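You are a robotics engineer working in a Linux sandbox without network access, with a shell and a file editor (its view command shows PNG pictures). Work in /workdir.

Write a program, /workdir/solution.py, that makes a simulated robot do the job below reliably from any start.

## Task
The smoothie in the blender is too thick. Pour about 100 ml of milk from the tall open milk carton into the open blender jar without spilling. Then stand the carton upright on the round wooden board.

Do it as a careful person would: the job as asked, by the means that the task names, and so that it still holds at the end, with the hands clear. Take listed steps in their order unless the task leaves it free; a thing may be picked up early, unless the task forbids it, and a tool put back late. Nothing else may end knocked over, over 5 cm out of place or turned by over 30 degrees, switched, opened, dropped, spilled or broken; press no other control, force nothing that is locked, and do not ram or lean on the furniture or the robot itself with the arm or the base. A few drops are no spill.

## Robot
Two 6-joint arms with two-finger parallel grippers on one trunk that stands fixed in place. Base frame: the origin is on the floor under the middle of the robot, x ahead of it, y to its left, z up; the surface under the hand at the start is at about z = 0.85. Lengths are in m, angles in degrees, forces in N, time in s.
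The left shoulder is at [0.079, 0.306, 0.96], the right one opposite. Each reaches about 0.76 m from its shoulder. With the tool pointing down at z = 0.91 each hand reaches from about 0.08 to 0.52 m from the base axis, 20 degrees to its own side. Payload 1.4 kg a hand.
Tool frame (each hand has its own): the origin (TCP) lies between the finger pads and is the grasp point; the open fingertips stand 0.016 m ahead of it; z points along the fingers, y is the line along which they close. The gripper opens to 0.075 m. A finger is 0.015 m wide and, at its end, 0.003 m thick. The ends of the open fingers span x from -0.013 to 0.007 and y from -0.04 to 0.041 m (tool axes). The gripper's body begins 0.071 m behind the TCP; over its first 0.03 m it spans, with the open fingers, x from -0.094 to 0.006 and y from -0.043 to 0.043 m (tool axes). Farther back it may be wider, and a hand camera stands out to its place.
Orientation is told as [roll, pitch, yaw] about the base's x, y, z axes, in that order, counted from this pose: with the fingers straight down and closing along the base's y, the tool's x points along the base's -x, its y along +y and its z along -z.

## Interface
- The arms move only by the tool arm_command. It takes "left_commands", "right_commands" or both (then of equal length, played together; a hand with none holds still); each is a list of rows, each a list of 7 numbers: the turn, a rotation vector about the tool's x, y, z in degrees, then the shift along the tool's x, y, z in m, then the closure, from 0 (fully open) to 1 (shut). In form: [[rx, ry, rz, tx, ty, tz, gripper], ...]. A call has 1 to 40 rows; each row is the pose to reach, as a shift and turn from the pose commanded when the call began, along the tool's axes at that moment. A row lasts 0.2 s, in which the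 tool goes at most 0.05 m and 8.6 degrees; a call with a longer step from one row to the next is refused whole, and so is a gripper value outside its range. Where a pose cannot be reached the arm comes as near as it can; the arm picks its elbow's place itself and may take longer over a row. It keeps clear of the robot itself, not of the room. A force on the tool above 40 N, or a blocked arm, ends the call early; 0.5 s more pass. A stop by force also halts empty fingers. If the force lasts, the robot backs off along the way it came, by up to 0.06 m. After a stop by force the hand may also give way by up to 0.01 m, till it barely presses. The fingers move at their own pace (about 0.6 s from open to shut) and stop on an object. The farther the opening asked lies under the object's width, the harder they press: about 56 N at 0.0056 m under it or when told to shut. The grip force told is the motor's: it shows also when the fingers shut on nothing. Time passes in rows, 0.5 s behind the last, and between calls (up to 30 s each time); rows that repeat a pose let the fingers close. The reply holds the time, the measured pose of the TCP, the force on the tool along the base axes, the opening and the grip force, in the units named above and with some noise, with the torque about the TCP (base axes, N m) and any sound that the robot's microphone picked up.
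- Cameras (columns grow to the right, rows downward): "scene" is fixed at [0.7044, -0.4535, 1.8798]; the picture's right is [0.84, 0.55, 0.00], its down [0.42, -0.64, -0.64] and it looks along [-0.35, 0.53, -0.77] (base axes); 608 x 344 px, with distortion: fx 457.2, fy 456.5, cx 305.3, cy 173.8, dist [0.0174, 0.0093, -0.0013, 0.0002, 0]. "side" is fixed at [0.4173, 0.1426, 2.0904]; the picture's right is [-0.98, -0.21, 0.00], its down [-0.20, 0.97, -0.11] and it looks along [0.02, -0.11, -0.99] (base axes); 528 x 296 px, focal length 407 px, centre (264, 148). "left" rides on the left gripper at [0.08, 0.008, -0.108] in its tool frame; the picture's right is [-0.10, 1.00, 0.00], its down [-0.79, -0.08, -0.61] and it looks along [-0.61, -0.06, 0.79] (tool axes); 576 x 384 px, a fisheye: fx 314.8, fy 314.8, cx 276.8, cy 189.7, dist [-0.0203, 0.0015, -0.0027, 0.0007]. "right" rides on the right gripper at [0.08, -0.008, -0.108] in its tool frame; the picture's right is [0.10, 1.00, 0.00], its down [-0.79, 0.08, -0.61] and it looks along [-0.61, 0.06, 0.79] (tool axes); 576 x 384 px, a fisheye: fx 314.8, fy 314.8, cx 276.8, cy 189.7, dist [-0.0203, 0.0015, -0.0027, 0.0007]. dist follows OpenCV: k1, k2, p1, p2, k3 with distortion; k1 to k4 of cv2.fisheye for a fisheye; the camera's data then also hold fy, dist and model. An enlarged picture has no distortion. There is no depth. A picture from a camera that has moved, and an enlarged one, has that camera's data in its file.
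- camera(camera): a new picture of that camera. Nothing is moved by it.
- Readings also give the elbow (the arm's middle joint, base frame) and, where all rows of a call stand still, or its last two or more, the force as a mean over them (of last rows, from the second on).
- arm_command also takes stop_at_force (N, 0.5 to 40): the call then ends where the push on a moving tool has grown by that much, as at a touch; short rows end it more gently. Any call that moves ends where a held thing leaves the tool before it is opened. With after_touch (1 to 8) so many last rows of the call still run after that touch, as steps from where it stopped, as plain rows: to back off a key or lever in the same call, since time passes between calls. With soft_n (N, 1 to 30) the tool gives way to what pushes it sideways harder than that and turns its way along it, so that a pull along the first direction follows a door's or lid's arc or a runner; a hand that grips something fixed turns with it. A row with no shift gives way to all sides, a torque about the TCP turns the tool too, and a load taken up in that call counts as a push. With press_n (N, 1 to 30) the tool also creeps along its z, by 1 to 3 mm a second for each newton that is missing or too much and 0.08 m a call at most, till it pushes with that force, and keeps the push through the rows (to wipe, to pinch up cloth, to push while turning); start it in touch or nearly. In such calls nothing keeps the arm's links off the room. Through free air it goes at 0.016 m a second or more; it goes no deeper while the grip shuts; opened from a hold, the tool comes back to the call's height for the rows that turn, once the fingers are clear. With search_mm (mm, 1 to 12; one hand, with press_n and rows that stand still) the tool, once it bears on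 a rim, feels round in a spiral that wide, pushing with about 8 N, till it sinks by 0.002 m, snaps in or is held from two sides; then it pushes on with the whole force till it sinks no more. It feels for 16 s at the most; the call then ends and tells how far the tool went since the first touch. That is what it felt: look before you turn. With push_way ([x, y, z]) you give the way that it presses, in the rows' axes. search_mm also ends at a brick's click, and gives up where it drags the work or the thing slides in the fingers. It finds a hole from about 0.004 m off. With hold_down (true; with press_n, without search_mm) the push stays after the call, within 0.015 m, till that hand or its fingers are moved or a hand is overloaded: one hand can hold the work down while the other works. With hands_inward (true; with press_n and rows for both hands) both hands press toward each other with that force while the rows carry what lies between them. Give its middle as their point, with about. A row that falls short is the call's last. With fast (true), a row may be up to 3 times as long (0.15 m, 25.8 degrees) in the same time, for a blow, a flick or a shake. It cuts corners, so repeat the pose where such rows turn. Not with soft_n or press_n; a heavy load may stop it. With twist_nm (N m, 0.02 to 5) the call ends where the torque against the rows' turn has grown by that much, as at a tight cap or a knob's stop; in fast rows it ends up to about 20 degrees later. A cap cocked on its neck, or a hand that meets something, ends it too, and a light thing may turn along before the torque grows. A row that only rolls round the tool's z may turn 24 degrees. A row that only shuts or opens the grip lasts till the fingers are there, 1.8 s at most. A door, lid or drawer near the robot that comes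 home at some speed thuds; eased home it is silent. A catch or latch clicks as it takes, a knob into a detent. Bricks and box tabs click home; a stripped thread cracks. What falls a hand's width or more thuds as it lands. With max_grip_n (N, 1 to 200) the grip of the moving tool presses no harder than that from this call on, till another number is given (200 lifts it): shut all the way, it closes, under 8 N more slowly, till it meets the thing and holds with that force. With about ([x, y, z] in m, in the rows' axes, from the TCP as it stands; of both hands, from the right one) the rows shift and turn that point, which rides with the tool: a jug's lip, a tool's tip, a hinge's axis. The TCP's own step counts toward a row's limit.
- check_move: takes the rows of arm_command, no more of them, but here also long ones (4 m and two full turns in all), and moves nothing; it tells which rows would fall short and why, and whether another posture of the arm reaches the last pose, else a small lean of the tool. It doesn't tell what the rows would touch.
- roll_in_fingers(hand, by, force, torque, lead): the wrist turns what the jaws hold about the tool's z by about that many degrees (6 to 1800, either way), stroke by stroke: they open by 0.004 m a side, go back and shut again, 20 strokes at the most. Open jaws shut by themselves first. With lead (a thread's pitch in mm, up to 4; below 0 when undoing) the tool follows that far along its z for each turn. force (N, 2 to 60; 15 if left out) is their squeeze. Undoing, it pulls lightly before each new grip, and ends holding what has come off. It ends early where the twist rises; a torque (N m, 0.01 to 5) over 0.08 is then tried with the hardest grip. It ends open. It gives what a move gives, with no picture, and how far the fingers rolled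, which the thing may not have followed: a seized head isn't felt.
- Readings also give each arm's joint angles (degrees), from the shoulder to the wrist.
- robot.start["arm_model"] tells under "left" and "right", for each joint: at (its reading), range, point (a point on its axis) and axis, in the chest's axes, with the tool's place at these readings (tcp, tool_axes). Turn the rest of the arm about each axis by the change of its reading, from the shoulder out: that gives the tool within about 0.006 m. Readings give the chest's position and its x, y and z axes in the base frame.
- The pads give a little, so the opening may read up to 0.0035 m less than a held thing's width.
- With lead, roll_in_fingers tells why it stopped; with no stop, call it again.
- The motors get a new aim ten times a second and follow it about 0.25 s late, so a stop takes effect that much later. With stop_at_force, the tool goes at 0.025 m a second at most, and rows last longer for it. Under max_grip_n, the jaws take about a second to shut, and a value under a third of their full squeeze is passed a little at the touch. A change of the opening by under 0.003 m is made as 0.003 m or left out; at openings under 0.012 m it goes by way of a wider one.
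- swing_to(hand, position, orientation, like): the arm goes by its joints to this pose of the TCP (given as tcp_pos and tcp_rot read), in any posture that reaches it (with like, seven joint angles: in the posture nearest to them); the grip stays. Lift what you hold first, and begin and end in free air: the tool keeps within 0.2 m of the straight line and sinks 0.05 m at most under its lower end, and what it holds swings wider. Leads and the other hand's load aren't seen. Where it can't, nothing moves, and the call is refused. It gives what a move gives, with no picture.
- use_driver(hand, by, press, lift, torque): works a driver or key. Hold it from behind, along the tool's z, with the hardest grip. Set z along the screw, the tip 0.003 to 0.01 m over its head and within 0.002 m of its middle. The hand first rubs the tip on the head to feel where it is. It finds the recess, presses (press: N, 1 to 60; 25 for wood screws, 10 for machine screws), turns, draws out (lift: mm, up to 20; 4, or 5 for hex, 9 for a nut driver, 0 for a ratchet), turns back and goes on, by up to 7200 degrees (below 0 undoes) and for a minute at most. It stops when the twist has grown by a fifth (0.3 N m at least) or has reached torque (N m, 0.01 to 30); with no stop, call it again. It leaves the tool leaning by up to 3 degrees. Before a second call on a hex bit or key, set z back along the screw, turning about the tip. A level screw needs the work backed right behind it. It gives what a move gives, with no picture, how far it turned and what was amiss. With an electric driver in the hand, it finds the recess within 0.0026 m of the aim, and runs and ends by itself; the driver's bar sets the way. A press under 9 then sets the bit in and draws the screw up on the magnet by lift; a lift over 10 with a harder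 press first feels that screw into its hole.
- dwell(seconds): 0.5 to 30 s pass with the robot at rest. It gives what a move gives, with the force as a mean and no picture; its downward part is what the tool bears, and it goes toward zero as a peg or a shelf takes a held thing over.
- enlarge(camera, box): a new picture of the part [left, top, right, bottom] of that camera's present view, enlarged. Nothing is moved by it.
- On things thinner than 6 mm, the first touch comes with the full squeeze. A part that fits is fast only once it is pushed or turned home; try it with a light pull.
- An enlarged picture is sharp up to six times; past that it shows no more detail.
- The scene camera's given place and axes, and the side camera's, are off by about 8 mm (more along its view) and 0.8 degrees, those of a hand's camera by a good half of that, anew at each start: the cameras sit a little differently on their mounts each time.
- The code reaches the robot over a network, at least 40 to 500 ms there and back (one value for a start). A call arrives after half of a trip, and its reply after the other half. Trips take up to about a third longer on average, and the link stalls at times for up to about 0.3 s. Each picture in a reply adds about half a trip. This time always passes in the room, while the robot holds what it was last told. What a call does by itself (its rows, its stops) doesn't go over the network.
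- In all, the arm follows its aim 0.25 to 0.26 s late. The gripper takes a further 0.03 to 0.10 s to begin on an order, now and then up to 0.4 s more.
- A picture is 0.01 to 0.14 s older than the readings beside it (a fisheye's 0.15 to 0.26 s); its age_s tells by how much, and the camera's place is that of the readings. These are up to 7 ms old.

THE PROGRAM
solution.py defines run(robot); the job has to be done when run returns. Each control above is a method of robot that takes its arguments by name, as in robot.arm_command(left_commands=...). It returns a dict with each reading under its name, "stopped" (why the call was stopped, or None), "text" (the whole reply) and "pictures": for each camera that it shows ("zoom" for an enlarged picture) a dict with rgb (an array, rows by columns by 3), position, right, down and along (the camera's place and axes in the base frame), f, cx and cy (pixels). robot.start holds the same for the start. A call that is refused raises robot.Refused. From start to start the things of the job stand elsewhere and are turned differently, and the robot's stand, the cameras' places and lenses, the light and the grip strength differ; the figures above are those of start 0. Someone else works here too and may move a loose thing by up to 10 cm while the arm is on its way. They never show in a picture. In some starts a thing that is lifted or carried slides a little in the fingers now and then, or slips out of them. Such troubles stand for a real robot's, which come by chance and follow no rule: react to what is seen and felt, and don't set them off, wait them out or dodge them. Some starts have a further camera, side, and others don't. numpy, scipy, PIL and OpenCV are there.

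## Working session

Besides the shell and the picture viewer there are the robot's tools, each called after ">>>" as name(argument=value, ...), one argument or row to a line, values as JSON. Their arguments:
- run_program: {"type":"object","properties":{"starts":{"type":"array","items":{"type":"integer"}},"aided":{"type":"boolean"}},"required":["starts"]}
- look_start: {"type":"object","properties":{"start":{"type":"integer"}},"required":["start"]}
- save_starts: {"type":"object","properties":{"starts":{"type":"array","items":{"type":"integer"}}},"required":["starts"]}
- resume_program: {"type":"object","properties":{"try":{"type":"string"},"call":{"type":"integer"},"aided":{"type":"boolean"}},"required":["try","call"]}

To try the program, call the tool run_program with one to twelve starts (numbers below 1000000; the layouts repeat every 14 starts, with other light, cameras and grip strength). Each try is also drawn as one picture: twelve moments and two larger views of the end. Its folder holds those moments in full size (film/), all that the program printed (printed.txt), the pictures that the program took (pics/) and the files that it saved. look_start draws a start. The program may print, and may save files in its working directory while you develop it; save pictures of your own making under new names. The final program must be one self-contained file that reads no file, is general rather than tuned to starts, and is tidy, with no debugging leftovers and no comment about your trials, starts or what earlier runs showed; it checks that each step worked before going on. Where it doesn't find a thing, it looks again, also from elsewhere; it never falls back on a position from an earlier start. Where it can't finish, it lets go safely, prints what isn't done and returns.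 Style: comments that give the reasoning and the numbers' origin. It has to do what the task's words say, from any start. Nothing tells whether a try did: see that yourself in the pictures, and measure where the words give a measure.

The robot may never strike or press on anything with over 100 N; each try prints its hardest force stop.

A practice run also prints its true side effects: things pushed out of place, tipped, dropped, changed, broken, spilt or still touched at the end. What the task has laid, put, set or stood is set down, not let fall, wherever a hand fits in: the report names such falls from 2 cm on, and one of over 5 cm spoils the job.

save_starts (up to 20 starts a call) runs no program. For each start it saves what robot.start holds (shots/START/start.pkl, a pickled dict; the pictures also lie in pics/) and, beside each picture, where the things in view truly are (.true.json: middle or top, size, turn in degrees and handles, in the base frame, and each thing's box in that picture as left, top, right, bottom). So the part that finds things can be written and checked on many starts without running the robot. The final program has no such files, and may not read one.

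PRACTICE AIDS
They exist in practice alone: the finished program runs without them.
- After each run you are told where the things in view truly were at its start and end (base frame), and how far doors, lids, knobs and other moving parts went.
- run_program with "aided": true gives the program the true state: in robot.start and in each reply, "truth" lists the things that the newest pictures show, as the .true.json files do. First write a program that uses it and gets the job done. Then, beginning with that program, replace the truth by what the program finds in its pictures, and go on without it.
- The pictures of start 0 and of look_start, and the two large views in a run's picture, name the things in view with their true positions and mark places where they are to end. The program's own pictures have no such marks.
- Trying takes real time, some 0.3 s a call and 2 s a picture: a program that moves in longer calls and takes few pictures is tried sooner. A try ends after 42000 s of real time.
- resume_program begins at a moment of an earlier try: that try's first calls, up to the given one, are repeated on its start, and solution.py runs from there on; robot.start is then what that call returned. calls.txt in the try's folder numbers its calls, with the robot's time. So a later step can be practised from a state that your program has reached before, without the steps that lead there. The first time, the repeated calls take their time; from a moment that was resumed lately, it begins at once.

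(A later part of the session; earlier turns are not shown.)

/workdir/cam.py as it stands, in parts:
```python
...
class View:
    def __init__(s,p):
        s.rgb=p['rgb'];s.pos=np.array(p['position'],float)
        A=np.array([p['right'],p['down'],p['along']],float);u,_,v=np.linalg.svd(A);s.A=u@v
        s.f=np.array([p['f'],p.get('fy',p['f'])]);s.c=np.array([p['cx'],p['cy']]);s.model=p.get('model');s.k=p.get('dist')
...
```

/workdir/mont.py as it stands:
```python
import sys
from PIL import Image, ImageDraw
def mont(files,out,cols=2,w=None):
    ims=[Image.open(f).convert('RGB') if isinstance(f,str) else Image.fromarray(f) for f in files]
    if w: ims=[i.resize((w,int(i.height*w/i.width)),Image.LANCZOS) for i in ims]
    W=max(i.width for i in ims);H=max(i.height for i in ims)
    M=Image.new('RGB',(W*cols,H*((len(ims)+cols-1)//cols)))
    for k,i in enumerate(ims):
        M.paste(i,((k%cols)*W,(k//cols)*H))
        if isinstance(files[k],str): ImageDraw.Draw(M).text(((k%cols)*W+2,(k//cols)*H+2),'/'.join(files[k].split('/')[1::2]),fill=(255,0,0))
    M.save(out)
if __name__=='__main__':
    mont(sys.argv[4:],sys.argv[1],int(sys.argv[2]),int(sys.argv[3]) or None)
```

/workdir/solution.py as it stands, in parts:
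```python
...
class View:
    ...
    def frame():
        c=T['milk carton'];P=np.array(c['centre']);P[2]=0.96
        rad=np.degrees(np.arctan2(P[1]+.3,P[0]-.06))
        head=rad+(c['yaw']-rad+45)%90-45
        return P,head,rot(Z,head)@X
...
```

>>> run_program(
  starts=[0,1,3,4,6,8,11,12],
  aided=true,
)

```text
start 0: the program ran to its end; ended at 24 s after 17 calls; force stops 0; side effects: none; picture: runs/005_start0/film.png
truly, at the start (base frame, m): milk carton middle [0.37, -0.18, 0.966], turned 84.0 degrees; blender jar middle [0.637, 0.07, 1.068], turned -90.0 degrees; round wooden board middle [0.376, 0.189, 0.865], turned -84.0 degrees; tall glass middle [0.59, 0.48, 0.918], turned -90.0 degrees; plastic milk jug middle [0.611, 0.355, 0.925], turned 120.0 degrees; blender cord middle [0.648, -0.482, 0.863]; spoon middle [0.62, 0.58, 0.859], turned 4.0 degrees; tall glass middle [0.71, 0.45, 0.918], turned -90.0 degrees; blender speed dial middle [0.567, 0.021, 0.89], turned to 0.0 degrees (shut 0.0, open 100.0); tall glass middle [0.78, 0.355, 0.918], turned -90.0 degrees; microwave door middle [0.801, -0.331, 0.984], turned to 0.0 degrees (shut 0.0, open 100.0); kitchen scale tare button middle [0.577, 0.781, 0.869], slid to -0.0 (shut 0.0, open 0.002); blender base middle [0.638, 0.069, 0.919], turned -90.0 degrees
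truly, at the end (base frame, m): milk carton middle [0.37, -0.18, 0.966], turned 84.0 degrees; blender jar middle [0.637, 0.07, 1.068], turned -90.0 degrees; round wooden board middle [0.376, 0.189, 0.865], turned -84.0 degrees; plastic milk jug middle [0.611, 0.355, 0.925], turned 120.0 degrees; tall glass middle [0.59, 0.48, 0.918], turned -90.0 degrees; blender base middle [0.638, 0.069, 0.919], turned -90.0 degrees; tall glass middle [0.71, 0.45, 0.918], turned -90.0 degrees; tall glass middle [0.78, 0.355, 0.918], turned -90.0 degrees; blender speed dial middle [0.567, 0.021, 0.89], turned to 0.0 degrees (shut 0.0, open 100.0); spoon middle [0.62, 0.58, 0.859], turned 4.0 degrees
truly, parts that move: blender speed dial turns from 0 (shut) to 100 (open) degrees: 0 at the start, 0 to 0 on the way, 0 at the end; microwave door turns from 0 (shut) to 100 (open) degrees: 0 at the start, 0 to 0 on the way, 0 at the end; kitchen scale tare button slides from 0 (shut) to 2 (open) mm: -0 at the start, -0 to -0 on the way, -0 at the end; microwave power dial turns from 0 (shut) to 180 (open) degrees: 180 at the start, 180 to 180 on the way, 180 at the end; top drawer slides from 0 (shut) to 475 (open) mm: 0 at the start, 0 to 0 on the way, 0 at the end; second drawer slides from 0 (shut) to 475 (open) mm: 0 at the start, 0 to 0 on the way, 0 at the end
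5 -0.7] F [2.3, 0.7, 3.0] [0.02, 0.08, 0.1] w 0.0749 0.0 None []
low t 22.1 p [ 0.2592 -0.1657  0.9705] err mm [-1.4  2.8  0.5] deg [0.4 0.7 0.6] q [ 72.3 -36.8 156.1  17.2 162.3  45.4] dq [ 0.3  0.2 -0.8  1.4 -0.8  0.9] F [-2.6, 3.4, 0.8] [0.03, 0.04, -0.01] w 0.0749 0.1 None []
08 t 23.5 p [ 0.2939 -0.1722  0.9694] err mm [-1.5 -0.  -0.6] deg [ 0.2  0.5 -0.2] q [ 60.4 -35.9 160.4  -5.4 153.7  26.7] dq [ 0.3 -0.1 -0.6  2.1  0.3  1.5] F [-0.6, 5.1, 1.7] [0.0, -0.02, -0.08] w 0.0749 0.1 None []

start 1: the program ran to its end; ended at 24 s after 17 calls; force stops 0; side effects: none; picture: runs/005_start1/film.png
truly, at the start (base frame, m): milk carton middle [0.413, -0.188, 0.966], turned 89.0 degrees; blender jar middle [0.637, -0.03, 1.068], turned -90.0 degrees; round wooden board middle [0.373, 0.257, 0.865], turned -83.0 degrees; blender speed dial middle [0.567, -0.079, 0.89], turned to 0.0 degrees (shut 0.0, open 100.0); tall glass middle [0.59, 0.38, 0.918], turned -90.0 degrees; top drawer middle [0.508, 0.55, 0.728], slid to 0.0 (shut 0.0, open 0.475); kitchen scale tare button middle [0.577, 0.681, 0.869], slid to -0.0 (shut 0.0, open 0.002); plastic milk jug middle [0.611, 0.255, 0.925], turned 120.0 degrees; blender base middle [0.638, -0.031, 0.919], turned -90.0 degrees
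truly, at the end (base frame, m): milk carton middle [0.413, -0.188, 0.966], turned 89.0 degrees; blender jar middle [0.637, -0.03, 1.068], turned -90.0 degrees; round wooden board middle [0.373, 0.257, 0.865], turned -83.0 degrees; plastic milk jug middle [0.611, 0.255, 0.925], turned 120.0 degrees; blender speed dial middle [0.567, -0.079, 0.89], turned to 0.0 degrees (shut 0.0, open 100.0); tall glass middle [0.59, 0.38, 0.918], turned -90.0 degrees; blender base middle [0.638, -0.031, 0.919], turned -90.0 degrees; tall glass middle [0.71, 0.35, 0.918], turned -90.0 degrees; tall glass middle [0.78, 0.255, 0.918], turned -90.0 degrees; spoon middle [0.62, 0.48, 0.859], turned 4.0 degrees
truly, parts that move: blender speed dial turns from 0 (shut) to 100 (open) degrees: 0 at the start, 0 to 0 on the way, 0 at the end; top drawer slides from 0 (shut) to 475 (open) mm: 0 at the start, 0 to 0 on the way, 0 at the end; kitchen scale tare button slides from 0 (shut) to 2 (open) mm: -0 at the start, -0 to -0 on the way, -0 at the end; blender drive coupling turns from 0 (shut) to 360 (open) degrees: 0 at the start, 0 to 0 on the way, 0 at the end
.6 -0.7] F [2.0, -1.1, 0.9] [0.0, 0.1, 0.1] w 0.075 0.0 None []
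low t 21.8 p [ 0.3019 -0.1832  0.9722] err mm [-1.1  2.9  2.2] deg [0.2 0.2 0.5] q [ 53.  -43.9 164.8 -10.9 141.7  16.2] dq [ 0.5 -0.1 -0.8  1.2 -0.2  0.5] F [-1.3, 1.4, 2.2] [-0.01, 0.07, 0.03] w 0.075 0.0 None []
08 t 23.1 p [ 0.3357 -0.1884  0.9672] err mm [-2.3 -1.7 -2.8] deg [-0.4  0.5 -0.2] q [ 43.1 -34.4 164.  -22.4 133.1  11.6] dq [ 0.1 -0.4  0.3  0.8  0.3  0.3] F [-2.8, -0.2, -1.0] [-0.01, 0.09, -0.02] w 0.075 0.0 None []

start 3: the program ran to its end; ended at 23 s after 17 calls; force stops 0; side effects: none; picture: runs/005_start3/film.png
truly, at the start (base frame, m): milk carton middle [0.481, -0.245, 0.966], turned -123.0 degrees; blender jar middle [0.637, -0.03, 1.068], turned -90.0 degrees; round wooden board middle [0.377, 0.151, 0.865], turned 91.0 degrees; tall glass middle [0.59, 0.38, 0.918], turned -90.0 degrees; top drawer middle [0.508, 0.55, 0.728], slid to 0.0 (shut 0.0, open 0.475); spoon middle [0.62, 0.48, 0.859], turned 4.0 degrees; plastic milk jug middle [0.611, 0.255, 0.925], turned 120.0 degrees; tall glass middle [0.71, 0.35, 0.918], turned -90.0 degrees; kitchen scale tare button middle [0.577, 0.681, 0.869], slid to -0.0 (shut 0.0, open 0.002); blender speed dial middle [0.567, -0.079, 0.89], turned to 0.0 degrees (shut 0.0, open 100.0); second drawer middle [0.508, 0.55, 0.596], slid to 0.0 (shut 0.0, open 0.475); right cupboard door middle [0.309, -0.349, 0.481], turned to 0.0 degrees (shut 0.0, open 108.0); frozen banana chunk middle [0.785, 0.534, 0.865], turned -15.0 degrees; blender base middle [0.638, -0.031, 0.919], turned -90.0 degrees; tall glass middle [0.78, 0.255, 0.918], turned -90.0 degrees; frozen banana chunk middle [0.804, 0.499, 0.868], turned -140.0 degrees
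truly, at the end (base frame, m): milk carton middle [0.481, -0.245, 0.966], turned -123.0 degrees; blender jar middle [0.637, -0.03, 1.068], turned -90.0 degrees; round wooden board middle [0.377, 0.151, 0.865], turned 91.0 degrees; plastic milk jug middle [0.611, 0.255, 0.925], turned 120.0 degrees; blender speed dial middle [0.567, -0.079, 0.89], turned to 0.0 degrees (shut 0.0, open 100.0); tall glass middle [0.59, 0.38, 0.918], turned -90.0 degrees; blender base middle [0.638, -0.031, 0.919], turned -90.0 degrees; tall glass middle [0.71, 0.35, 0.918], turned -90.0 degrees; tall glass middle [0.78, 0.255, 0.918], turned -90.0 degrees; spoon middle [0.62, 0.48, 0.859], turned 4.0 degrees; lid middle [0.82, -0.07, 0.855], turned -90.0 degrees
truly, parts that move: top drawer slides from 0 (shut) to 475 (open) mm: 0 at the start, 0 to 0 on the way, 0 at the end; kitchen scale tare button slides from 0 (shut) to 2 (open) mm: -0 at the start, -0 to -0 on the way, -0 at the end; blender speed dial turns from 0 (shut) to 100 (open) degrees: 0 at the start, 0 to 0 on the way, 0 at the end; second drawer slides from 0 (shut) to 475 (open) mm: 0 at the start, 0 to 0 on the way, 0 at the end; right cupboard door turns from 0 (shut) to 108 (open) degrees: 0 at the start, 0 to 0 on the way, 0 at the end
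.5 -0.4 -0.3] F [0.2, -1.5, 0.0] [-0.01, 0.05, 0.05] w 0.075 0.0 None []
low t 21.6 p [ 0.3893 -0.1819  0.971 ] err mm [0.6 3.2 1. ] deg [0.7 0.2 0.6] q [ 44.9  -2.4 134.9   2.5 162.2  44.1] dq [ 0.1 -0.2 -0.4  0.4 -0.8  0.2] F [-0.9, 2.7, 1.5] [0.02, 0.04, 0.02] w 0.075 0.2 None []
08 t 22.8 p [ 0.4184 -0.2031  0.9745] err mm [0.3 1.1 4.5] deg [ 0.5 -0.4  0. ] q [ 38.2  -1.2 136.5 -12.4 157.8  31.6] dq [ 0.1 -0.5 -0.5  0.7  0.1  0.4] F [-0.9, 1.1, 2.4] [-0.05, 0.02, -0.07] w 0.075 0.1 None []

start 4: the program ran to its end; ended at 21 s after 17 calls; force stops 0; side effects: none; picture: runs/005_start4/film.png
truly, at the start (base frame, m): milk carton middle [0.369, -0.202, 0.966], turned 4.0 degrees; blender jar middle [0.637, 0.02, 1.068], turned -90.0 degrees; round wooden board middle [0.41, 0.2, 0.865], turned -90.0 degrees; tall glass middle [0.59, 0.43, 0.918], turned -90.0 degrees; plastic milk jug middle [0.611, 0.305, 0.925], turned 120.0 degrees; top drawer middle [0.508, 0.6, 0.728], slid to 0.0 (shut 0.0, open 0.475); spoon middle [0.62, 0.53, 0.859], turned 4.0 degrees; blender speed dial middle [0.567, -0.029, 0.89], turned to 0.0 degrees (shut 0.0, open 100.0); tall glass middle [0.71, 0.4, 0.918], turned -90.0 degrees; blender cord middle [0.648, -0.532, 0.863]; second drawer middle [0.508, 0.6, 0.596], slid to 0.0 (shut 0.0, open 0.475); kitchen scale tare button middle [0.577, 0.731, 0.869], slid to -0.0 (shut 0.0, open 0.002); blender base middle [0.638, 0.019, 0.919], turned -90.0 degrees; tall glass middle [0.78, 0.305, 0.918], turned -90.0 degrees; right cupboard door middle [0.309, -0.299, 0.481], turned to 0.0 degrees (shut 0.0, open 108.0); microwave door middle [0.801, -0.381, 0.984], turned to 0.0 degrees (shut 0.0, open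 100.0)
truly, at the end (base frame, m): milk carton middle [0.369, -0.202, 0.966], turned 4.0 degrees; blender jar middle [0.637, 0.02, 1.068], turned -90.0 degrees; round wooden board middle [0.41, 0.2, 0.865], turned -90.0 degrees; plastic milk jug middle [0.611, 0.305, 0.925], turned 120.0 degrees; tall glass middle [0.59, 0.43, 0.918], turned -90.0 degrees; blender base middle [0.638, 0.019, 0.919], turned -90.0 degrees; tall glass middle [0.71, 0.4, 0.918], turned -90.0 degrees; tall glass middle [0.78, 0.305, 0.918], turned -90.0 degrees; blender speed dial middle [0.567, -0.029, 0.89], turned to 0.0 degrees (shut 0.0, open 100.0); spoon middle [0.62, 0.53, 0.859], turned 4.0 degrees
truly, parts that move: top drawer slides from 0 (shut) to 475 (open) mm: 0 at the start, 0 to 0 on the way, 0 at the end; blender speed dial turns from 0 (shut) to 100 (open) degrees: 0 at the start, 0 to 0 on the way, 0 at the end; second drawer slides from 0 (shut) to 475 (open) mm: 0 at the start, 0 to 0 on the way, 0 at the end; kitchen scale tare button slides from 0 (shut) to 2 (open) mm: -0 at the start, -0 to -0 on the way, -0 at the end; right cupboard door turns from 0 (shut) to 108 (open) degrees: 0 at the start, 0 to 0 on the way, 0 at the end; microwave door turns from 0 (shut) to 100 (open) degrees: 0 at the start, 0 to 0 on the way, 0 at the end
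.2] [-0.04, 0.1, 0.08] w 0.0751 0.0 None []
low t 20.0 p [ 0.2158 -0.2128  1.0061] err mm [-43.5  -3.1  36.1] deg [-1.2 21.6 -0. ] q [ 61.9 -54.9 140.   56.2 134.8  41.7] dq [  1.9  15.2 -28.4  43.7  -9.4  24.6] F [0.0, 1.6, 2.2] [-0.01, 0.05, 0.02] w 0.0751 0.0 None []
08 t 21.0 p [ 0.2184 -0.2132  1.0056] err mm [-75.8  -6.   35.6] deg [-1.4 21.3 -0.1] q [ 60.8 -55.  140.5  54.9 134.5  40.2] dq [ 15.4   4.2 -28.7  59.1   4.2  29.8] F [-2.0, 1.9, 1.9] [-0.03, 0.03, -0.01] w 0.0751 0.0 None []

start 6: the program ran to its end; ended at 25 s after 17 calls; force stops 0; side effects: none; picture: runs/005_start6/film.png
truly, at the start (base frame, m): milk carton middle [0.505, -0.264, 0.966], turned -113.0 degrees; blender jar middle [0.637, 0.02, 1.068], turned -90.0 degrees; round wooden board middle [0.41, 0.2, 0.865], turned -90.0 degrees; tall glass middle [0.59, 0.43, 0.918], turned -90.0 degrees; plastic milk jug middle [0.611, 0.305, 0.925], turned 120.0 degrees; top drawer middle [0.508, 0.6, 0.728], slid to 0.0 (shut 0.0, open 0.475); spoon middle [0.62, 0.53, 0.859], turned 4.0 degrees; tall glass middle [0.71, 0.4, 0.918], turned -90.0 degrees; second drawer middle [0.508, 0.6, 0.596], slid to 0.0 (shut 0.0, open 0.475); blender speed dial middle [0.567, -0.029, 0.89], turned to 0.0 degrees (shut 0.0, open 100.0); kitchen scale tare button middle [0.577, 0.731, 0.869], slid to -0.0 (shut 0.0, open 0.002); right cupboard door middle [0.309, -0.299, 0.481], turned to 0.0 degrees (shut 0.0, open 108.0); tall glass middle [0.78, 0.305, 0.918], turned -90.0 degrees; blender cord middle [0.648, -0.532, 0.863]; frozen banana chunk middle [0.785, 0.584, 0.865], turned -15.0 degrees; frozen banana chunk middle [0.804, 0.549, 0.868], turned -140.0 degrees
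truly, at the end (base frame, m): milk carton middle [0.505, -0.264, 0.966], turned -113.0 degrees; blender jar middle [0.637, 0.02, 1.068], turned -90.0 degrees; round wooden board middle [0.41, 0.2, 0.865], turned -90.0 degrees; plastic milk jug middle [0.611, 0.305, 0.925], turned 120.0 degrees; blender speed dial middle [0.567, -0.029, 0.89], turned to 0.0 degrees (shut 0.0, open 100.0); tall glass middle [0.59, 0.43, 0.918], turned -90.0 degrees; blender base middle [0.638, 0.019, 0.919], turned -90.0 degrees; tall glass middle [0.71, 0.4, 0.918], turned -90.0 degrees; tall glass middle [0.78, 0.305, 0.918], turned -90.0 degrees; blender cord middle [0.648, -0.532, 0.863]; spoon middle [0.62, 0.53, 0.859], turned 4.0 degrees; microwave door middle [0.801, -0.381, 0.984], turned to 0.0 degrees (shut 0.0, open 100.0)
truly, parts that move: top drawer slides from 0 (shut) to 475 (open) mm: 0 at the start, 0 to 0 on the way, 0 at the end; second drawer slides from 0 (shut) to 475 (open) mm: 0 at the start, 0 to 0 on the way, 0 at the end; blender speed dial turns from 0 (shut) to 100 (open) degrees: 0 at the start, 0 to 0 on the way, 0 at the end; kitchen scale tare button slides from 0 (shut) to 2 (open) mm: -0 at the start, -0 to -0 on the way, -0 at the end; right cupboard door turns from 0 (shut) to 108 (open) degrees: 0 at the start, 0 to 0 on the way, 0 at the end; microwave door turns from 0 (shut) to 100 (open) degrees: 0 at the start, 0 to 0 on the way, 0 at the end
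[-1.4, -2.9, -0.8] [-0.12, 0.06, 0.08] w 0.0751 0.1 None []
low t 23.0 p [ 0.4035 -0.2195  0.9735] err mm [-0.2  1.5  3.5] deg [ 0.3 -0.2  0.5] q [ 34.6 -11.7 149.4 -26.4 145.2  18.1] dq [ 0.1 -0.7 -0.2  0.7 -0.4  0. ] F [-1.3, 0.2, 2.6] [-0.02, 0.08, 0.06] w 0.0751 0.0 None []
08 t 24.5 p [ 0.4327 -0.2357  0.9675] err mm [-3.3 -1.  -2.5] deg [-0.5  0.6 -0.2] q [ 28.4  -5.8 146.5 -31.1 140.1  14.6] dq [ 0.3 -0.2  0.2  0.8  0.5  0.1] F [-4.6, -0.3, 0.9] [-0.07, 0.07, -0.09] w 0.0751 0.0 None []

start 8: the program ran to its end; ended at 23 s after 17 calls; force stops 0; side effects: none; picture: runs/005_start8/film.png
truly, at the start (base frame, m): milk carton middle [0.424, -0.218, 0.966], turned -112.0 degrees; blender jar middle [0.687, -0.08, 1.068], turned -90.0 degrees; round wooden board middle [0.432, 0.184, 0.865], turned 178.0 degrees; blender speed dial middle [0.617, -0.129, 0.89], turned to 0.0 degrees (shut 0.0, open 100.0); blender base middle [0.688, -0.081, 0.919], turned -90.0 degrees; tall glass middle [0.64, 0.33, 0.918], turned -90.0 degrees; top drawer middle [0.558, 0.5, 0.728], slid to 0.0 (shut 0.0, open 0.475); plastic milk jug middle [0.661, 0.205, 0.925], turned 120.0 degrees; blender cord middle [0.698, -0.632, 0.863]; microwave door middle [0.851, -0.481, 0.984], turned to 0.0 degrees (shut 0.0, open 100.0); lid middle [0.87, -0.12, 0.855], turned -90.0 degrees; spoon middle [0.67, 0.43, 0.859], turned 4.0 degrees; second drawer middle [0.558, 0.5, 0.596], slid to 0.0 (shut 0.0, open 0.475); right cupboard door middle [0.359, -0.399, 0.481], turned to 0.0 degrees (shut 0.0, open 108.0)
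truly, at the end (base frame, m): milk carton middle [0.424, -0.218, 0.966], turned -112.0 degrees; blender jar middle [0.687, -0.08, 1.068], turned -90.0 degrees; round wooden board middle [0.432, 0.184, 0.865], turned 178.0 degrees; plastic milk jug middle [0.661, 0.205, 0.925], turned 120.0 degrees; blender speed dial middle [0.617, -0.129, 0.89], turned to 0.0 degrees (shut 0.0, open 100.0); tall glass middle [0.64, 0.33, 0.918], turned -90.0 degrees; blender base middle [0.688, -0.081, 0.919], turned -90.0 degrees; tall glass middle [0.76, 0.3, 0.918], turned -90.0 degrees; tall glass middle [0.83, 0.205, 0.918], turned -90.0 degrees; spoon middle [0.67, 0.43, 0.859], turned 4.0 degrees
truly, parts that move: blender speed dial turns from 0 (shut) to 100 (open) degrees: 0 at the start, 0 to 0 on the way, 0 at the end; top drawer slides from 0 (shut) to 475 (open) mm: 0 at the start, 0 to 0 on the way, 0 at the end; microwave door turns from 0 (shut) to 100 (open) degrees: 0 at the start, 0 to 0 on the way, 0 at the end; second drawer slides from 0 (shut) to 475 (open) mm: 0 at the start, 0 to 0 on the way, 0 at the end; right cupboard door turns from 0 (shut) to 108 (open) degrees: 0 at the start, 0 to 0 on the way, 0 at the end
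0.3 -0.3] F [0.1, 0.4, 2.0] [-0.07, 0.12, 0.04] w 0.075 0.2 None []
low t 21.2 p [ 0.3211 -0.1751  0.972 ] err mm [-0.9  1.7  2. ] deg [0.2 0.5 0.2] q [ 56.7 -18.  146.4   9.6 163.1  46.7] dq [ 0.2 -0.1 -1.   2.3 -0.3  1. ] F [-1.6, 1.1, 2.1] [-0.02, 0.08, 0.04] w 0.075 0.1 None []
08 t 22.7 p [ 0.3558 -0.1886  0.9751] err mm [1.3 1.3 5.1] deg [-0.  -0.7  0.1] q [ 47.9 -16.8 150.1 -13.3 156.9  28.3] dq [ 0.1 -0.3 -0.3 -1.   0.3 -1.2] F [-1.0, 5.0, 0.3] [-0.04, -0.01, -0.06] w 0.075 0.0 None []

start 11: the program ran to its end; ended at 22 s after 17 calls; force stops 0; side effects: none; picture: runs/005_start11/film.png
truly, at the start (base frame, m): milk carton middle [0.423, -0.085, 0.966], turned -175.0 degrees; blender jar middle [0.637, -0.03, 1.068], turned -90.0 degrees; round wooden board middle [0.37, 0.132, 0.865], turned -180.0 degrees; tall glass middle [0.59, 0.38, 0.918], turned -90.0 degrees; plastic milk jug middle [0.611, 0.255, 0.925], turned 120.0 degrees; blender speed dial middle [0.567, -0.079, 0.89], turned to 0.0 degrees (shut 0.0, open 100.0); spoon middle [0.62, 0.48, 0.859], turned 4.0 degrees; tall glass middle [0.71, 0.35, 0.918], turned -90.0 degrees; top drawer middle [0.508, 0.55, 0.728], slid to 0.0 (shut 0.0, open 0.475); blender base middle [0.638, -0.031, 0.919], turned -90.0 degrees; blender cord middle [0.648, -0.582, 0.863]; tall glass middle [0.78, 0.255, 0.918], turned -90.0 degrees; second drawer middle [0.508, 0.55, 0.596], slid to 0.0 (shut 0.0, open 0.475); right cupboard door middle [0.309, -0.349, 0.481], turned to 0.0 degrees (shut 0.0, open 108.0); kitchen scale tare button middle [0.577, 0.681, 0.869], slid to -0.0 (shut 0.0, open 0.002); microwave door middle [0.801, -0.431, 0.984], turned to 0.0 degrees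 (shut 0.0, open 100.0)
truly, at the end (base frame, m): milk carton middle [0.423, -0.085, 0.966], turned -175.0 degrees; blender jar middle [0.637, -0.03, 1.068], turned -90.0 degrees; round wooden board middle [0.37, 0.132, 0.865], turned -180.0 degrees; plastic milk jug middle [0.611, 0.255, 0.925], turned 120.0 degrees; blender speed dial middle [0.567, -0.079, 0.89], turned to 0.0 degrees (shut 0.0, open 100.0); tall glass middle [0.59, 0.38, 0.918], turned -90.0 degrees; blender base middle [0.638, -0.031, 0.919], turned -90.0 degrees; tall glass middle [0.71, 0.35, 0.918], turned -90.0 degrees; tall glass middle [0.78, 0.255, 0.918], turned -90.0 degrees; spoon middle [0.62, 0.48, 0.859], turned 4.0 degrees
truly, parts that move: blender speed dial turns from 0 (shut) to 100 (open) degrees: 0 at the start, 0 to 0 on the way, 0 at the end; top drawer slides from 0 (shut) to 475 (open) mm: 0 at the start, 0 to 0 on the way, 0 at the end; second drawer slides from 0 (shut) to 475 (open) mm: 0 at the start, 0 to 0 on the way, 0 at the end; right cupboard door turns from 0 (shut) to 108 (open) degrees: 0 at the start, 0 to 0 on the way, 0 at the end; kitchen scale tare button slides from 0 (shut) to 2 (open) mm: -0 at the start, -0 to -0 on the way, -0 at the end; microwave door turns from 0 (shut) to 100 (open) degrees: 0 at the start, 0 to 0 on the way, 0 at the end; blender drive coupling turns from 0 (shut) to 360 (open) degrees: 0 at the start, 0 to 0 on the way, 0 at the end
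0.2] F [1.0, 0.1, 2.3] [-0.06, 0.11, 0.05] w 0.075 0.1 None []
low t 20.7 p [ 0.3121 -0.0911  0.9727] err mm [-1.3  3.5  2.7] deg [0.7 0.1 0.3] q [ 62.8 -19.1 154.4 -23.8 145.4  18.8] dq [ 0.4 -0.3 -0.6  0.8 -0.1  0.8] F [-1.2, 2.3, 2.4] [-0.05, 0.05, -0.05] w 0.075 0.1 None []
08 t 22.0 p [ 0.3457 -0.0941  0.9683] err mm [-2.6 -2.6 -1.7] deg [-0.1  0.3 -0.3] q [ 55.5 -13.4 152.5 -30.1 139.1  14.5] dq [ 0.2 -0.7  0.5  0.8  0.3  0.5] F [-2.6, -3.4, -0.6] [-0.04, 0.04, -0.07] w 0.075 0.1 None []

start 12: the program ran to its end; ended at 20 s after 17 calls; force stops 0; side effects: none; picture: runs/005_start12/film.png
truly, at the start (base frame, m): milk carton middle [0.447, -0.128, 0.966], turned -54.0 degrees; blender jar middle [0.637, -0.03, 1.068], turned -90.0 degrees; round wooden board middle [0.41, 0.15, 0.865], turned -90.0 degrees; blender speed dial middle [0.567, -0.079, 0.89], turned to 0.0 degrees (shut 0.0, open 100.0); tall glass middle [0.59, 0.38, 0.918], turned -90.0 degrees; plastic milk jug middle [0.611, 0.255, 0.925], turned 120.0 degrees; top drawer middle [0.508, 0.55, 0.728], slid to 0.0 (shut 0.0, open 0.475); blender base middle [0.638, -0.031, 0.919], turned -90.0 degrees; blender cord middle [0.648, -0.582, 0.863]; spoon middle [0.62, 0.48, 0.859], turned 4.0 degrees; tall glass middle [0.71, 0.35, 0.918], turned -90.0 degrees; right cupboard door middle [0.309, -0.349, 0.481], turned to 0.0 degrees (shut 0.0, open 108.0); second drawer middle [0.508, 0.55, 0.596], slid to 0.0 (shut 0.0, open 0.475); microwave door middle [0.801, -0.431, 0.984], turned to 0.0 degrees (shut 0.0, open 100.0)
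truly, at the end (base frame, m): milk carton middle [0.447, -0.128, 0.966], turned -54.0 degrees; blender jar middle [0.637, -0.03, 1.068], turned -90.0 degrees; round wooden board middle [0.41, 0.15, 0.865], turned -90.0 degrees; blender speed dial middle [0.567, -0.079, 0.89], turned to 0.0 degrees (shut 0.0, open 100.0); plastic milk jug middle [0.611, 0.255, 0.925], turned 120.0 degrees; tall glass middle [0.59, 0.38, 0.918], turned -90.0 degrees; blender base middle [0.638, -0.031, 0.919], turned -90.0 degrees; tall glass middle [0.71, 0.35, 0.918], turned -90.0 degrees; tall glass middle [0.78, 0.255, 0.918], turned -90.0 degrees; spoon middle [0.62, 0.48, 0.859], turned 4.0 degrees; lid middle [0.82, -0.07, 0.855], turned -90.0 degrees
truly, parts that move: blender speed dial turns from 0 (shut) to 100 (open) degrees: 0 at the start, 0 to 0 on the way, 0 at the end; top drawer slides from 0 (shut) to 475 (open) mm: 0 at the start, 0 to 0 on the way, 0 at the end; right cupboard door turns from 0 (shut) to 108 (open) degrees: 0 at the start, 0 to 0 on the way, 0 at the end; second drawer slides from 0 (shut) to 475 (open) mm: 0 at the start, 0 to 0 on the way, 0 at the end; microwave door turns from 0 (shut) to 100 (open) degrees: 0 at the start, 0 to 0 on the way, 0 at the end
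] F [1.1, 1.3, 1.9] [-0.04, 0.09, -0.05] w 0.075 0.0 None []
low t 18.7 p [ 0.3588 -0.1933  0.9729] err mm [ 0.8 -0.6  2.9] deg [-0.2 -0.3 -0.2] q [  5.6 -32.4 163.3 -27.1  60.4  -7.2] dq [-0.  -0.4 -0.5  0.8  0.1 -0.2] F [1.0, -1.2, 3.2] [-0.06, 0.13, -0.02] w 0.075 0.0 None []
08 t 19.7 p [ 0.3835 -0.1725  0.969 ] err mm [-2.8 -0.4 -1. ] deg [-0.2  0.2 -0. ] q [ 10.6 -21.9 159.5 -34.1  65.2  -5.8] dq [ 0.1 -0.8  0.4  0.6  0.1 -0.1] F [-3.8, -2.0, -0.8] [-0.03, 0.07, 0.04] w 0.075 0.1 None []
```

```bash
cd /workdir && grep -h "^mid" runs/005_*/printed.txt | cut -c1-150; python3 -c "
import pickle,cv2,glob
from mont import mont
ims=[]
for f in sorted(glob.glob('runs/005*/rec.pkl')):
    r=pickle.load(open(f,'rb'))
    ims+=[x['pic']['rgb'][:330,130:430] for x in r if x['tag']=='mid']
mont(ims,'pics/a.png',4)
"
```

```text
mid t 19.5 p [ 0.2008 -0.1622  1.0217] err mm [-0.1  0.   1.7] deg [0.4 0.3 0.3] q [ 71.9 -29.7 122.3  73.9 136.2  72. ] dq [-0.4 -0.4 -0.3 -0.1 -0.5 
mid t 19.3 p [ 0.2426 -0.1865  1.0212] err mm [-0.4 -1.5  1.2] deg [-0.1  0.3  0.2] q [ 52.1 -37.5 128.   56.  126.2  41.6] dq [-0.6 -0.2 -0.3  0.3 -0
mid t 18.3 p [ 0.2536 -0.0983  1.0223] err mm [-0.   1.5  2.3] deg [0.2 0.2 0.3] q [ 62.5 -20.5 119.1  50.4 128.4  46.2] dq [-0.   0.1 -0.6  0.3 -0.4 
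mid t 16.4 p [ 0.3089 -0.227   1.022 ] err mm [-0.6  0.9  2. ] deg [-0.   0.4 -0.4] q [  6.  -33.5 128.2  41.7  68.4 -20.9] dq [ 0.5  0.2 -0.6  0.6  0
mid t 19.1 p [ 0.3384 -0.1527  1.0228] err mm [-0.  -0.3  2.8] deg [0.3 0.1 0. ] q [ 44.7  -1.7 102.   66.4 136.2  72. ] dq [-0.2 -0.2 -0.5  0.5 -0.4 
mid t 18.4 p [ 0.1984 -0.2148  1.0199] err mm [-1.  -0.9 -0.1] deg [-0.1  0.2  0.2] q [ 60.1 -49.7 131.   67.1 127.8  44.8] dq [-0.2 -0.2  0.   0.3 -0
mid t 20.2 p [ 0.3477 -0.1967  1.0219] err mm [-0.8  0.9  1.9] deg [0.4 0.2 0.3] q [ 34.6 -14.3 114.9  48.6 128.4  46.4] dq [-0.  -0.1 -0.4  0.5 -0.5 
mid t 18.8 p [ 0.2655 -0.155   1.0217] err mm [-0.9 -0.7  1.7] deg [0.1 0.2 0.2] q [ 56.6 -15.8 114.   69.2 136.5  73. ] dq [-0.1 -0.3 -0.3  0.3 -0.3 
```

View /workdir/pics/a.png

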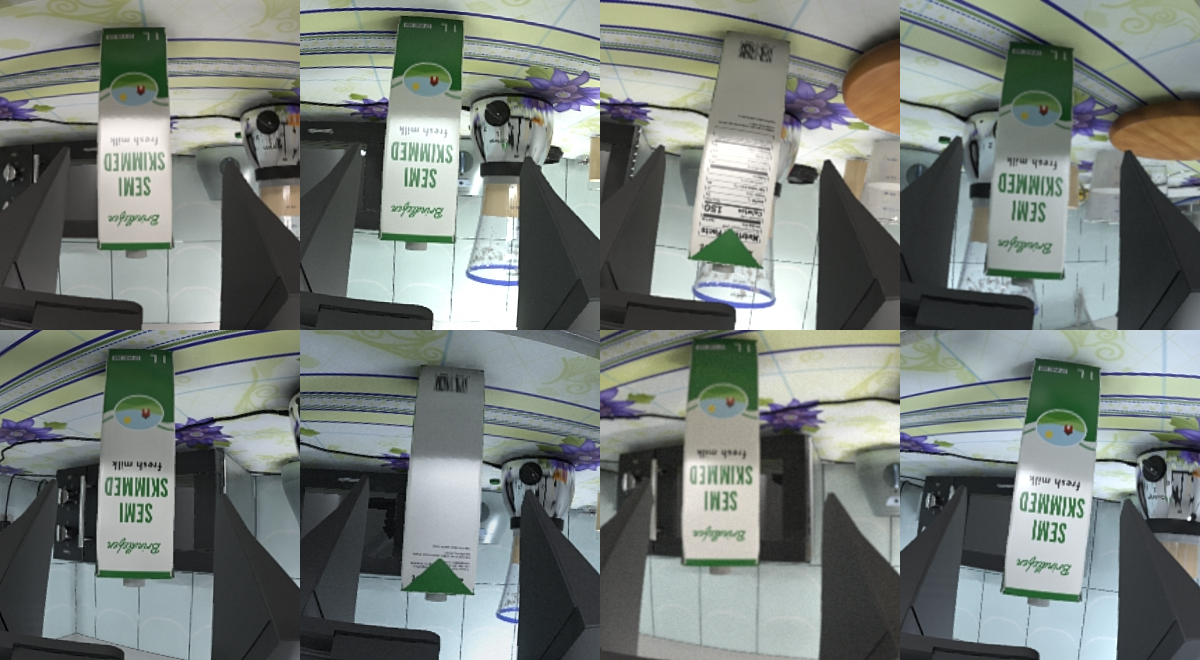

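```bash
cd /workdir && cat > t4.py <<'E'
import pickle,glob;from cam import *;from kin import *
from mont import mont
np.set_printoptions(precision=4,suppress=True,linewidth=160)
# finger contour from one clean zoom, against light background
r=pickle.load(open('runs/005_start6/rec.pkl','rb'))
x=[x for x in r if x['tag']=='lowz'][0];v=View(x['pic'])
im=v.rgb[270:576].copy()
im=cv2.resize(im,None,fx=2,fy=2,interpolation=cv2.INTER_CUBIC)
r=pickle.load(open('runs/004_start2/rec.pkl','rb'))
x=r[0];v=View(x['pic']);g=v.rgb.astype(float)
m=((g.max(2)<85)&(abs(g[...,2]-g[...,1])<15)).astype(np.uint8);m=cv2.morphologyEx(m,cv2.MORPH_OPEN,np.ones((3,3)))
for row in list(range(138,180,4))+list(range(180,440,20)):
    e=np.flatnonzero(np.diff(m[row].astype(int)));print(row,e)
mont([im],'pics/a.png',1)
E
python3 t4.py
```

```text
138 []
142 [123 131]
146 [120 134]
150 [116 134]
154 [113 134]
158 [110 135]
162 [107 135]
166 [103 135]
170 [100 135 429 442]
174 [ 97 136 428 444]
178 [ 94 136 426 447]
180 [ 92 136 426 449]
200 [ 76 134 420 463]
220 [ 52 132 419 477]
240 [ 27 130 418 493]
260 [  1 127 418 514]
280 [124 418 535]
300 [121 418 555]
320 [118 419]
340 [114 419]
360 [110 420]
380 [107 421]
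400 [104 420]
420 [101 421]
```

View /workdir/pics/a.png

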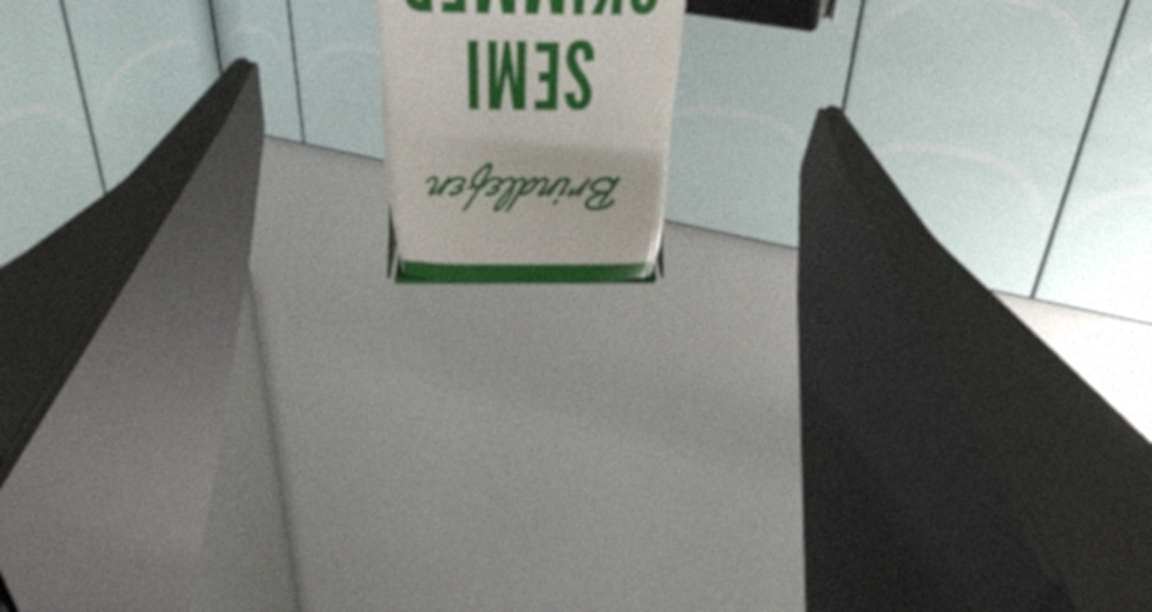

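```bash
cd /workdir && mkdir -p src && cat > src/b_geom.py <<'E'
# ---------------------------------------------------------------- geometry

X, Y, Z = np.eye(3)


def rot(axis, degrees):
    return Rotation.from_rotvec(unit(axis) * degrees, degrees=True).as_matrix()


def unit(v):
    v = np.asarray(v, float)
    return v / (np.linalg.norm(v, axis=-1, keepdims=True) + 1e-12)


def turn_of(R):
    """Rotation vector in degrees."""
    return Rotation.from_matrix(R).as_rotvec(degrees=True)


def bearing(v):
    return np.degrees(np.arctan2(v[1], v[0]))


def toward(degrees):
    """Level unit vector with that bearing."""
    return rot(Z, degrees) @ X


class Pose:
    """A rigid transform; a @ b chains two, or maps the points b."""

    def __init__(self, p=(0, 0, 0), R=np.eye(3)):
        self.p, self.R = np.array(p, float), np.array(R, float)

    def __matmul__(self, other):
        if isinstance(other, Pose):
            return Pose(self @ other.p, self.R @ other.R)
        return np.asarray(other, float) @ self.R.T + self.p

    def inv(self):
        return Pose(-self.R.T @ self.p, self.R.T)

    def shifted(self, by):
        return Pose(self.p + by, self.R)

    def blend(self, other, t):
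        turn = Rotation.from_rotvec(t * turn_of(other.R @ self.R.T), degrees=True)
        return Pose(self.p + t * (other.p - self.p), turn.as_matrix() @ self.R)

    def gap(self, other):
        """Distance and angle to another pose."""
        return (np.linalg.norm(other.p - self.p),
                np.linalg.norm(turn_of(other.R @ self.R.T)))


E
cat > src/c_view.py <<'E'
# ---------------------------------------------------------------- pictures

class View:
    """One picture with its camera, and the maps that shapes are matched against."""

    def __init__(self, picture):
        self.rgb = np.asarray(picture["rgb"]).astype(np.float32)
        self.size = np.array(self.rgb.shape[1::-1])
        axes = np.array([picture["right"], picture["down"], picture["along"]], float).T
        self.pose = Pose(picture["position"], Rotation.from_matrix(axes).as_matrix())
        self.f = np.array([picture["f"], picture.get("fy", picture["f"])], np.float32)
        self.centre = np.array([picture["cx"], picture["cy"]], np.float32)
        self.fisheye = picture.get("model") == "fisheye"
        self.dist = np.array(picture.get("dist", np.zeros(5)), np.float32)
        self.clear = np.ones(self.rgb.shape[:2], np.float32)    # 0 where the gripper is
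        self.maps = {}

    def pixels(self, points):
        return self.project(self.pose.inv() @ points)

    def project(self, d):
        """Pixels of points given in the camera's own axes."""
        x, y, z = d[..., 0], d[..., 1], d[..., 2]
        if self.fisheye:
            k1, k2, k3, k4 = self.dist
            r = np.sqrt(x * x + y * y) + 1e-9
            angle = np.arctan2(r, z)
            s = np.minimum(angle * angle, 2.5)
            gain = angle * (1 + s * (k1 + s * (k2 + s * (k3 + s * k4)))) / r
            x, y = x * gain, y * gain
        else:
            z = np.maximum(z, 1e-2)
            x, y = x / z, y / z
            if self.dist.any():
                k1, k2, p1, p2, k3 = self.dist
                s = np.minimum(x * x + y * y, 2.5)
                gain = 1 + s * (k1 + s * (k2 + s * k3))
                x, y = (x * gain + 2 * p1 * x * y + p2 * (s + 2 * x * x),
                        y * gain + 2 * p2 * x * y + p1 * (s + 2 * y * y))
        return np.stack([x * self.f[0] + self.centre[0], y * self.f[1] + self.centre[1]], -1)

    def scale(self, point):
        """Pixels per metre at a point."""
        return self.f[0] / np.linalg.norm(point - self.pose.p)

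    def edges(self, blur):
        """Edge strength times (cos, sin) of twice the gradient's angle.

        Against an outline's normal this gives +1 for an edge along the outline, -1
        across it and 0 in clutter. The strength saturates, so that a faint but
        unbroken outline beats a few stark lines of the tablecloth or the tiles."""
        key = ("edges", blur)
        if key not in self.maps:
            if blur:
                self.maps[key] = cv2.GaussianBlur(self.edges(0), (0, 0), blur)
            else:
                smooth = cv2.GaussianBlur(np.sqrt(self.rgb) * 16, (0, 0), 1.0)
                gx, gy = (cv2.Sobel(smooth, cv2.CV_32F, i, 1 - i) / 8 for i in (1, 0))
                xx, yy, xy = (gx * gx).mean(2), (gy * gy).mean(2), (gx * gy).mean(2)
                strength = np.sqrt(xx + yy) + 1e-6
                gain = self.clear / (strength * (strength + 4.0))
                self.maps[key] = np.dstack([(xx - yy) * gain, 2 * xy * gain])
        return self.maps[key]

    def colour(self, name, blur=0):
        """How much each pixel has that colour, from 0 to 1."""
        key = (name, blur)
        if key not in self.maps:
            if blur:
                self.maps[key] = cv2.GaussianBlur(self.colour(name), (0, 0), blur)
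            else:
                r, g, b = np.moveaxis(self.balanced(), 2, 0)
                self.maps[key] = (np.clip(COLOURS[name](r, g, b), 0, 1) * self.clear
                                  ).astype(np.float32)
        return self.maps[key]

    def balanced(self):
        """Log colours without the camera's cast; a kitchen is mostly white or grey."""
        if "log" not in self.maps:
            log = np.log(cv2.GaussianBlur(self.rgb, (0, 0), 0.7) + 12)
            flat = log[::4, ::4].reshape(-1, 3)
            tint = flat - flat.mean(1, keepdims=True)
            pale = np.ptp(tint, axis=1) <= max(0.3, np.median(np.ptp(tint, axis=1)))
            self.maps["log"] = log - np.median(tint[pale], axis=0)
        return self.maps["log"]


# Ramps on differences of log colours, which shade and exposure leave alone. Each is
# 1 on the thing itself and 0 on the paler colours of the tablecloth and the tiles.
COLOURS = {
    "green": lambda r, g, b: np.minimum(g - r - 0.15, g - b - 0.05) / 0.2,
    "blue": lambda r, g, b: np.minimum(b - g - 0.10, g - r + 0.25) / 0.15,
    "wood": lambda r, g, b: np.minimum(r - g - 0.15, g - b - 0.15) / 0.15,
}


def sample(image, pixels):
    """Bilinear values at an array of pixels (rows by columns by 2); 0 outside."""
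    return cv2.remap(image, np.ascontiguousarray(pixels, np.float32), None, cv2.INTER_LINEAR)


class Shape:
    """What a thing looks like: outline points and coloured points, in its own frame."""

    def __init__(self):
        self.points, self.tangents = np.zeros((2, 0, 3), np.float32)
        self.faces = np.zeros((2, 0, 3), np.float32)
        self.patches = []

    def line(self, a, b, count, faces=((0, 0, 0), (0, 0, 0))):
        """An edge, seen where one of the two faces that meet in it is (or always)."""
        a, b = np.array(a, float), np.array(b, float)
        steps = (np.arange(count)[:, None] + 0.5) / count
        self.points = np.vstack([self.points, a + steps * (b - a)]).astype(np.float32)
        self.tangents = np.vstack([self.tangents, [unit(b - a)] * count]).astype(np.float32)
        more = np.repeat(np.array(faces, np.float32)[:, None], count, 1)
        self.faces = np.concatenate([self.faces, more], 1)

    def patch(self, colour, points, weights, normals=(0, 0, 0)):
        """Points that have a colour (weight above 0) or lack it (below 0)."""
        points = np.array(points, np.float32)
        self.patches.append((colour, points, np.broadcast_to(np.float32(weights), len(points)),
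                             np.broadcast_to(np.float32(normals), points.shape)))

    def match(self, view, p, R, blur):
        """Edge and colour scores of many poses (p, R) at once."""
        R = (view.pose.R.T @ R).astype(np.float32)
        p = ((p - view.pose.p) @ view.pose.R).astype(np.float32)
        eye = -np.einsum("nji,nj->ni", R, p)

        def pixels(points):
            return view.project(points @ R.transpose(0, 2, 1) + p[:, None])

        def facing(points, normals):
            return eye @ normals.T >= (points * normals).sum(1)

        seen = facing(self.points, self.faces[0]) | facing(self.points, self.faces[1])
        used = seen.any(0)
        at = pixels(self.points[used])
        along = pixels(self.points[used] + 1e-3 * self.tangents[used]) - at
        u, v = along[..., 0], along[..., 1]
        field = sample(view.edges(blur), at)
        agree = (field[..., 0] * (v * v - u * u) - 2 * field[..., 1] * u * v) / (u * u + v * v + 1e-9)
        # Foreshortened edges count by their length in the picture.
        weight = seen[:, used] * np.sqrt(u * u + v * v)
        edge = (agree * weight).sum(1) / (weight.sum(1) + 1e-9)
        colour = np.zeros(len(p))
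        for name, points, weights, normals in self.patches:
            seen = facing(points, normals)
            used = seen.any(0)
            if used.any():
                values = sample(view.colour(name, blur), pixels(points[used]))
                for sign in (1, -1):
                    w = seen[:, used] * np.maximum(sign * weights[used], 0)
                    colour += sign * (values * w).sum(1) / (w.sum(1) + 1e-9)
        return edge, colour


Fit = namedtuple("Fit", "pose edge colour")


def fit(shape, view, guess, shift, turn, colour_weight=0.3, draws=4000):
    """The pose near guess that best explains the picture, by differential evolution.

    shift (m) and turn (degrees) tell how far off the guess may be along and about
    its own axes. The maps are sharpened as the population closes in."""
    rng = np.random.default_rng(0)
    spread = np.r_[np.broadcast_to(shift, 3), np.radians(np.broadcast_to(turn, 3))]

    def poses(x):
        x = x * spread
        return guess @ x[:, :3], guess.R @ Rotation.from_rotvec(x[:, 3:]).as_matrix()

    def merit(x, blur):
        edge, colour = shape.match(view, *poses(x), blur)
        # Blurring thins an edge out; the last term settles what the picture leaves open.
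        return edge * (1 + blur / 2) + colour_weight * colour - 0.003 * (x * x).sum(1)

    reach = np.max(shift) * view.scale(guess.p)
    blurs = [b for b in (8, 4, 2) if b < reach / 5] + [1, 0]
    crowd = rng.normal(size=(draws, 6))
    for blur in blurs:
        score = merit(crowd, blur)
        keep = np.argsort(-score)[:120 if blur > 1 else 60]
        crowd, score, n = crowd[keep], score[keep], len(keep)
        for _ in range(12 if blur else 40):
            leaders = crowd[np.argsort(-score)[rng.integers(n // 5, size=n)]]
            trial = crowd + 0.6 * (crowd[rng.permutation(n)] - crowd[rng.permutation(n)])
            trial += rng.uniform(0, 0.8, (n, 1)) * (leaders - crowd)
            new = merit(trial, blur)
            better = new > score
            crowd[better], score[better] = trial[better], new[better]
    p, R = poses(crowd[[np.argmax(score)]])
    edge, colour = shape.match(view, p, R, 0)
    return Fit(Pose(p[0], R[0]), float(edge[0]), float(colour[0]))


E
cat > src/a_head.py <<'E'
from collections import namedtuple

import cv2
import numpy as np
from scipy.spatial.transform import Rotation

E
cat > dev.py <<'E'
import glob,pickle,json,time,sys
for _f in sorted(glob.glob('/workdir/src/*.py')): exec(compile(open(_f).read(),_f,'exec'))
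from mont import mont
np.set_printoptions(precision=4,suppress=True,linewidth=170)
def readpose(d,h): return Pose(d[h+'_tcp_pos'],Rotation.from_euler('xyz',d[h+'_tcp_rot'],degrees=True).as_matrix()@np.diag([-1.,1,-1]))
def draw(view,shape,pose,im=None,col=(255,0,0)):
    if im is None: im=view.rgb.astype(np.uint8).copy()
    eye=pose.inv()@view.pose.p
    seen=(((eye-shape.points)*shape.faces).sum(2)>=0).any(0)
    for u,v in view.pixels(pose@shape.points[seen]):
        if abs(u)+abs(v)<1e4: cv2.circle(im,(int(u*16),int(v*16)),12,col,-1,cv2.LINE_AA,4)
    return im
E
cat > t5.py <<'E'
from dev import *
from scipy.optimize import least_squares
x=pickle.load(open('runs/004_start2/rec.pkl','rb'))[0];v=View(x['pic']);tool=Pose(x['p'],x['R'])
# hand-picked mirror pairs: outer low, outer kink, tip outer, tip inner, inner kink, inner kink2, inner low
L=np.array([(1.5,260),(63,212),(123.5,141.5),(134,142),(136.5,180),(127.5,260),(101.5,420)])
Rr=np.array([(548,293),(491,240),(441,167),(430,166),(420,204),(418,285),(421.5,446)])
for a,b in zip(L,Rr):
    r=least_squares(lambda P:np.r_[v.pixels(tool@(P*[1,-1,1]))-a,v.pixels(tool@P)-b],[0,.04,0],diff_step=1e-3,x_scale=.01)
    print(r.x,r.fun.round(1))
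E
python3 t5.py
```

```text
[ 0.0081  0.0508 -0.0339] [ 0.2 -2.7 -0.2  2.8]
[ 0.007   0.045  -0.0178] [ 0.2 -2.2 -0.2  2.3]
[ 0.0143  0.036  -0.001 ] [ 0.1 -0.6 -0.1  0.6]
[0.0131 0.0342 0.001 ] [ 0.  -0.5 -0.   0.5]
[ 0.004   0.0337 -0.0012] [-0.1  0.6  0.1 -0.7]
[-0.0088  0.0337 -0.0153] [-0.2  2.1  0.2 -2.2]
[-0.0324  0.0352 -0.0413] [-0.2  4.4  0.2 -4.6]
```

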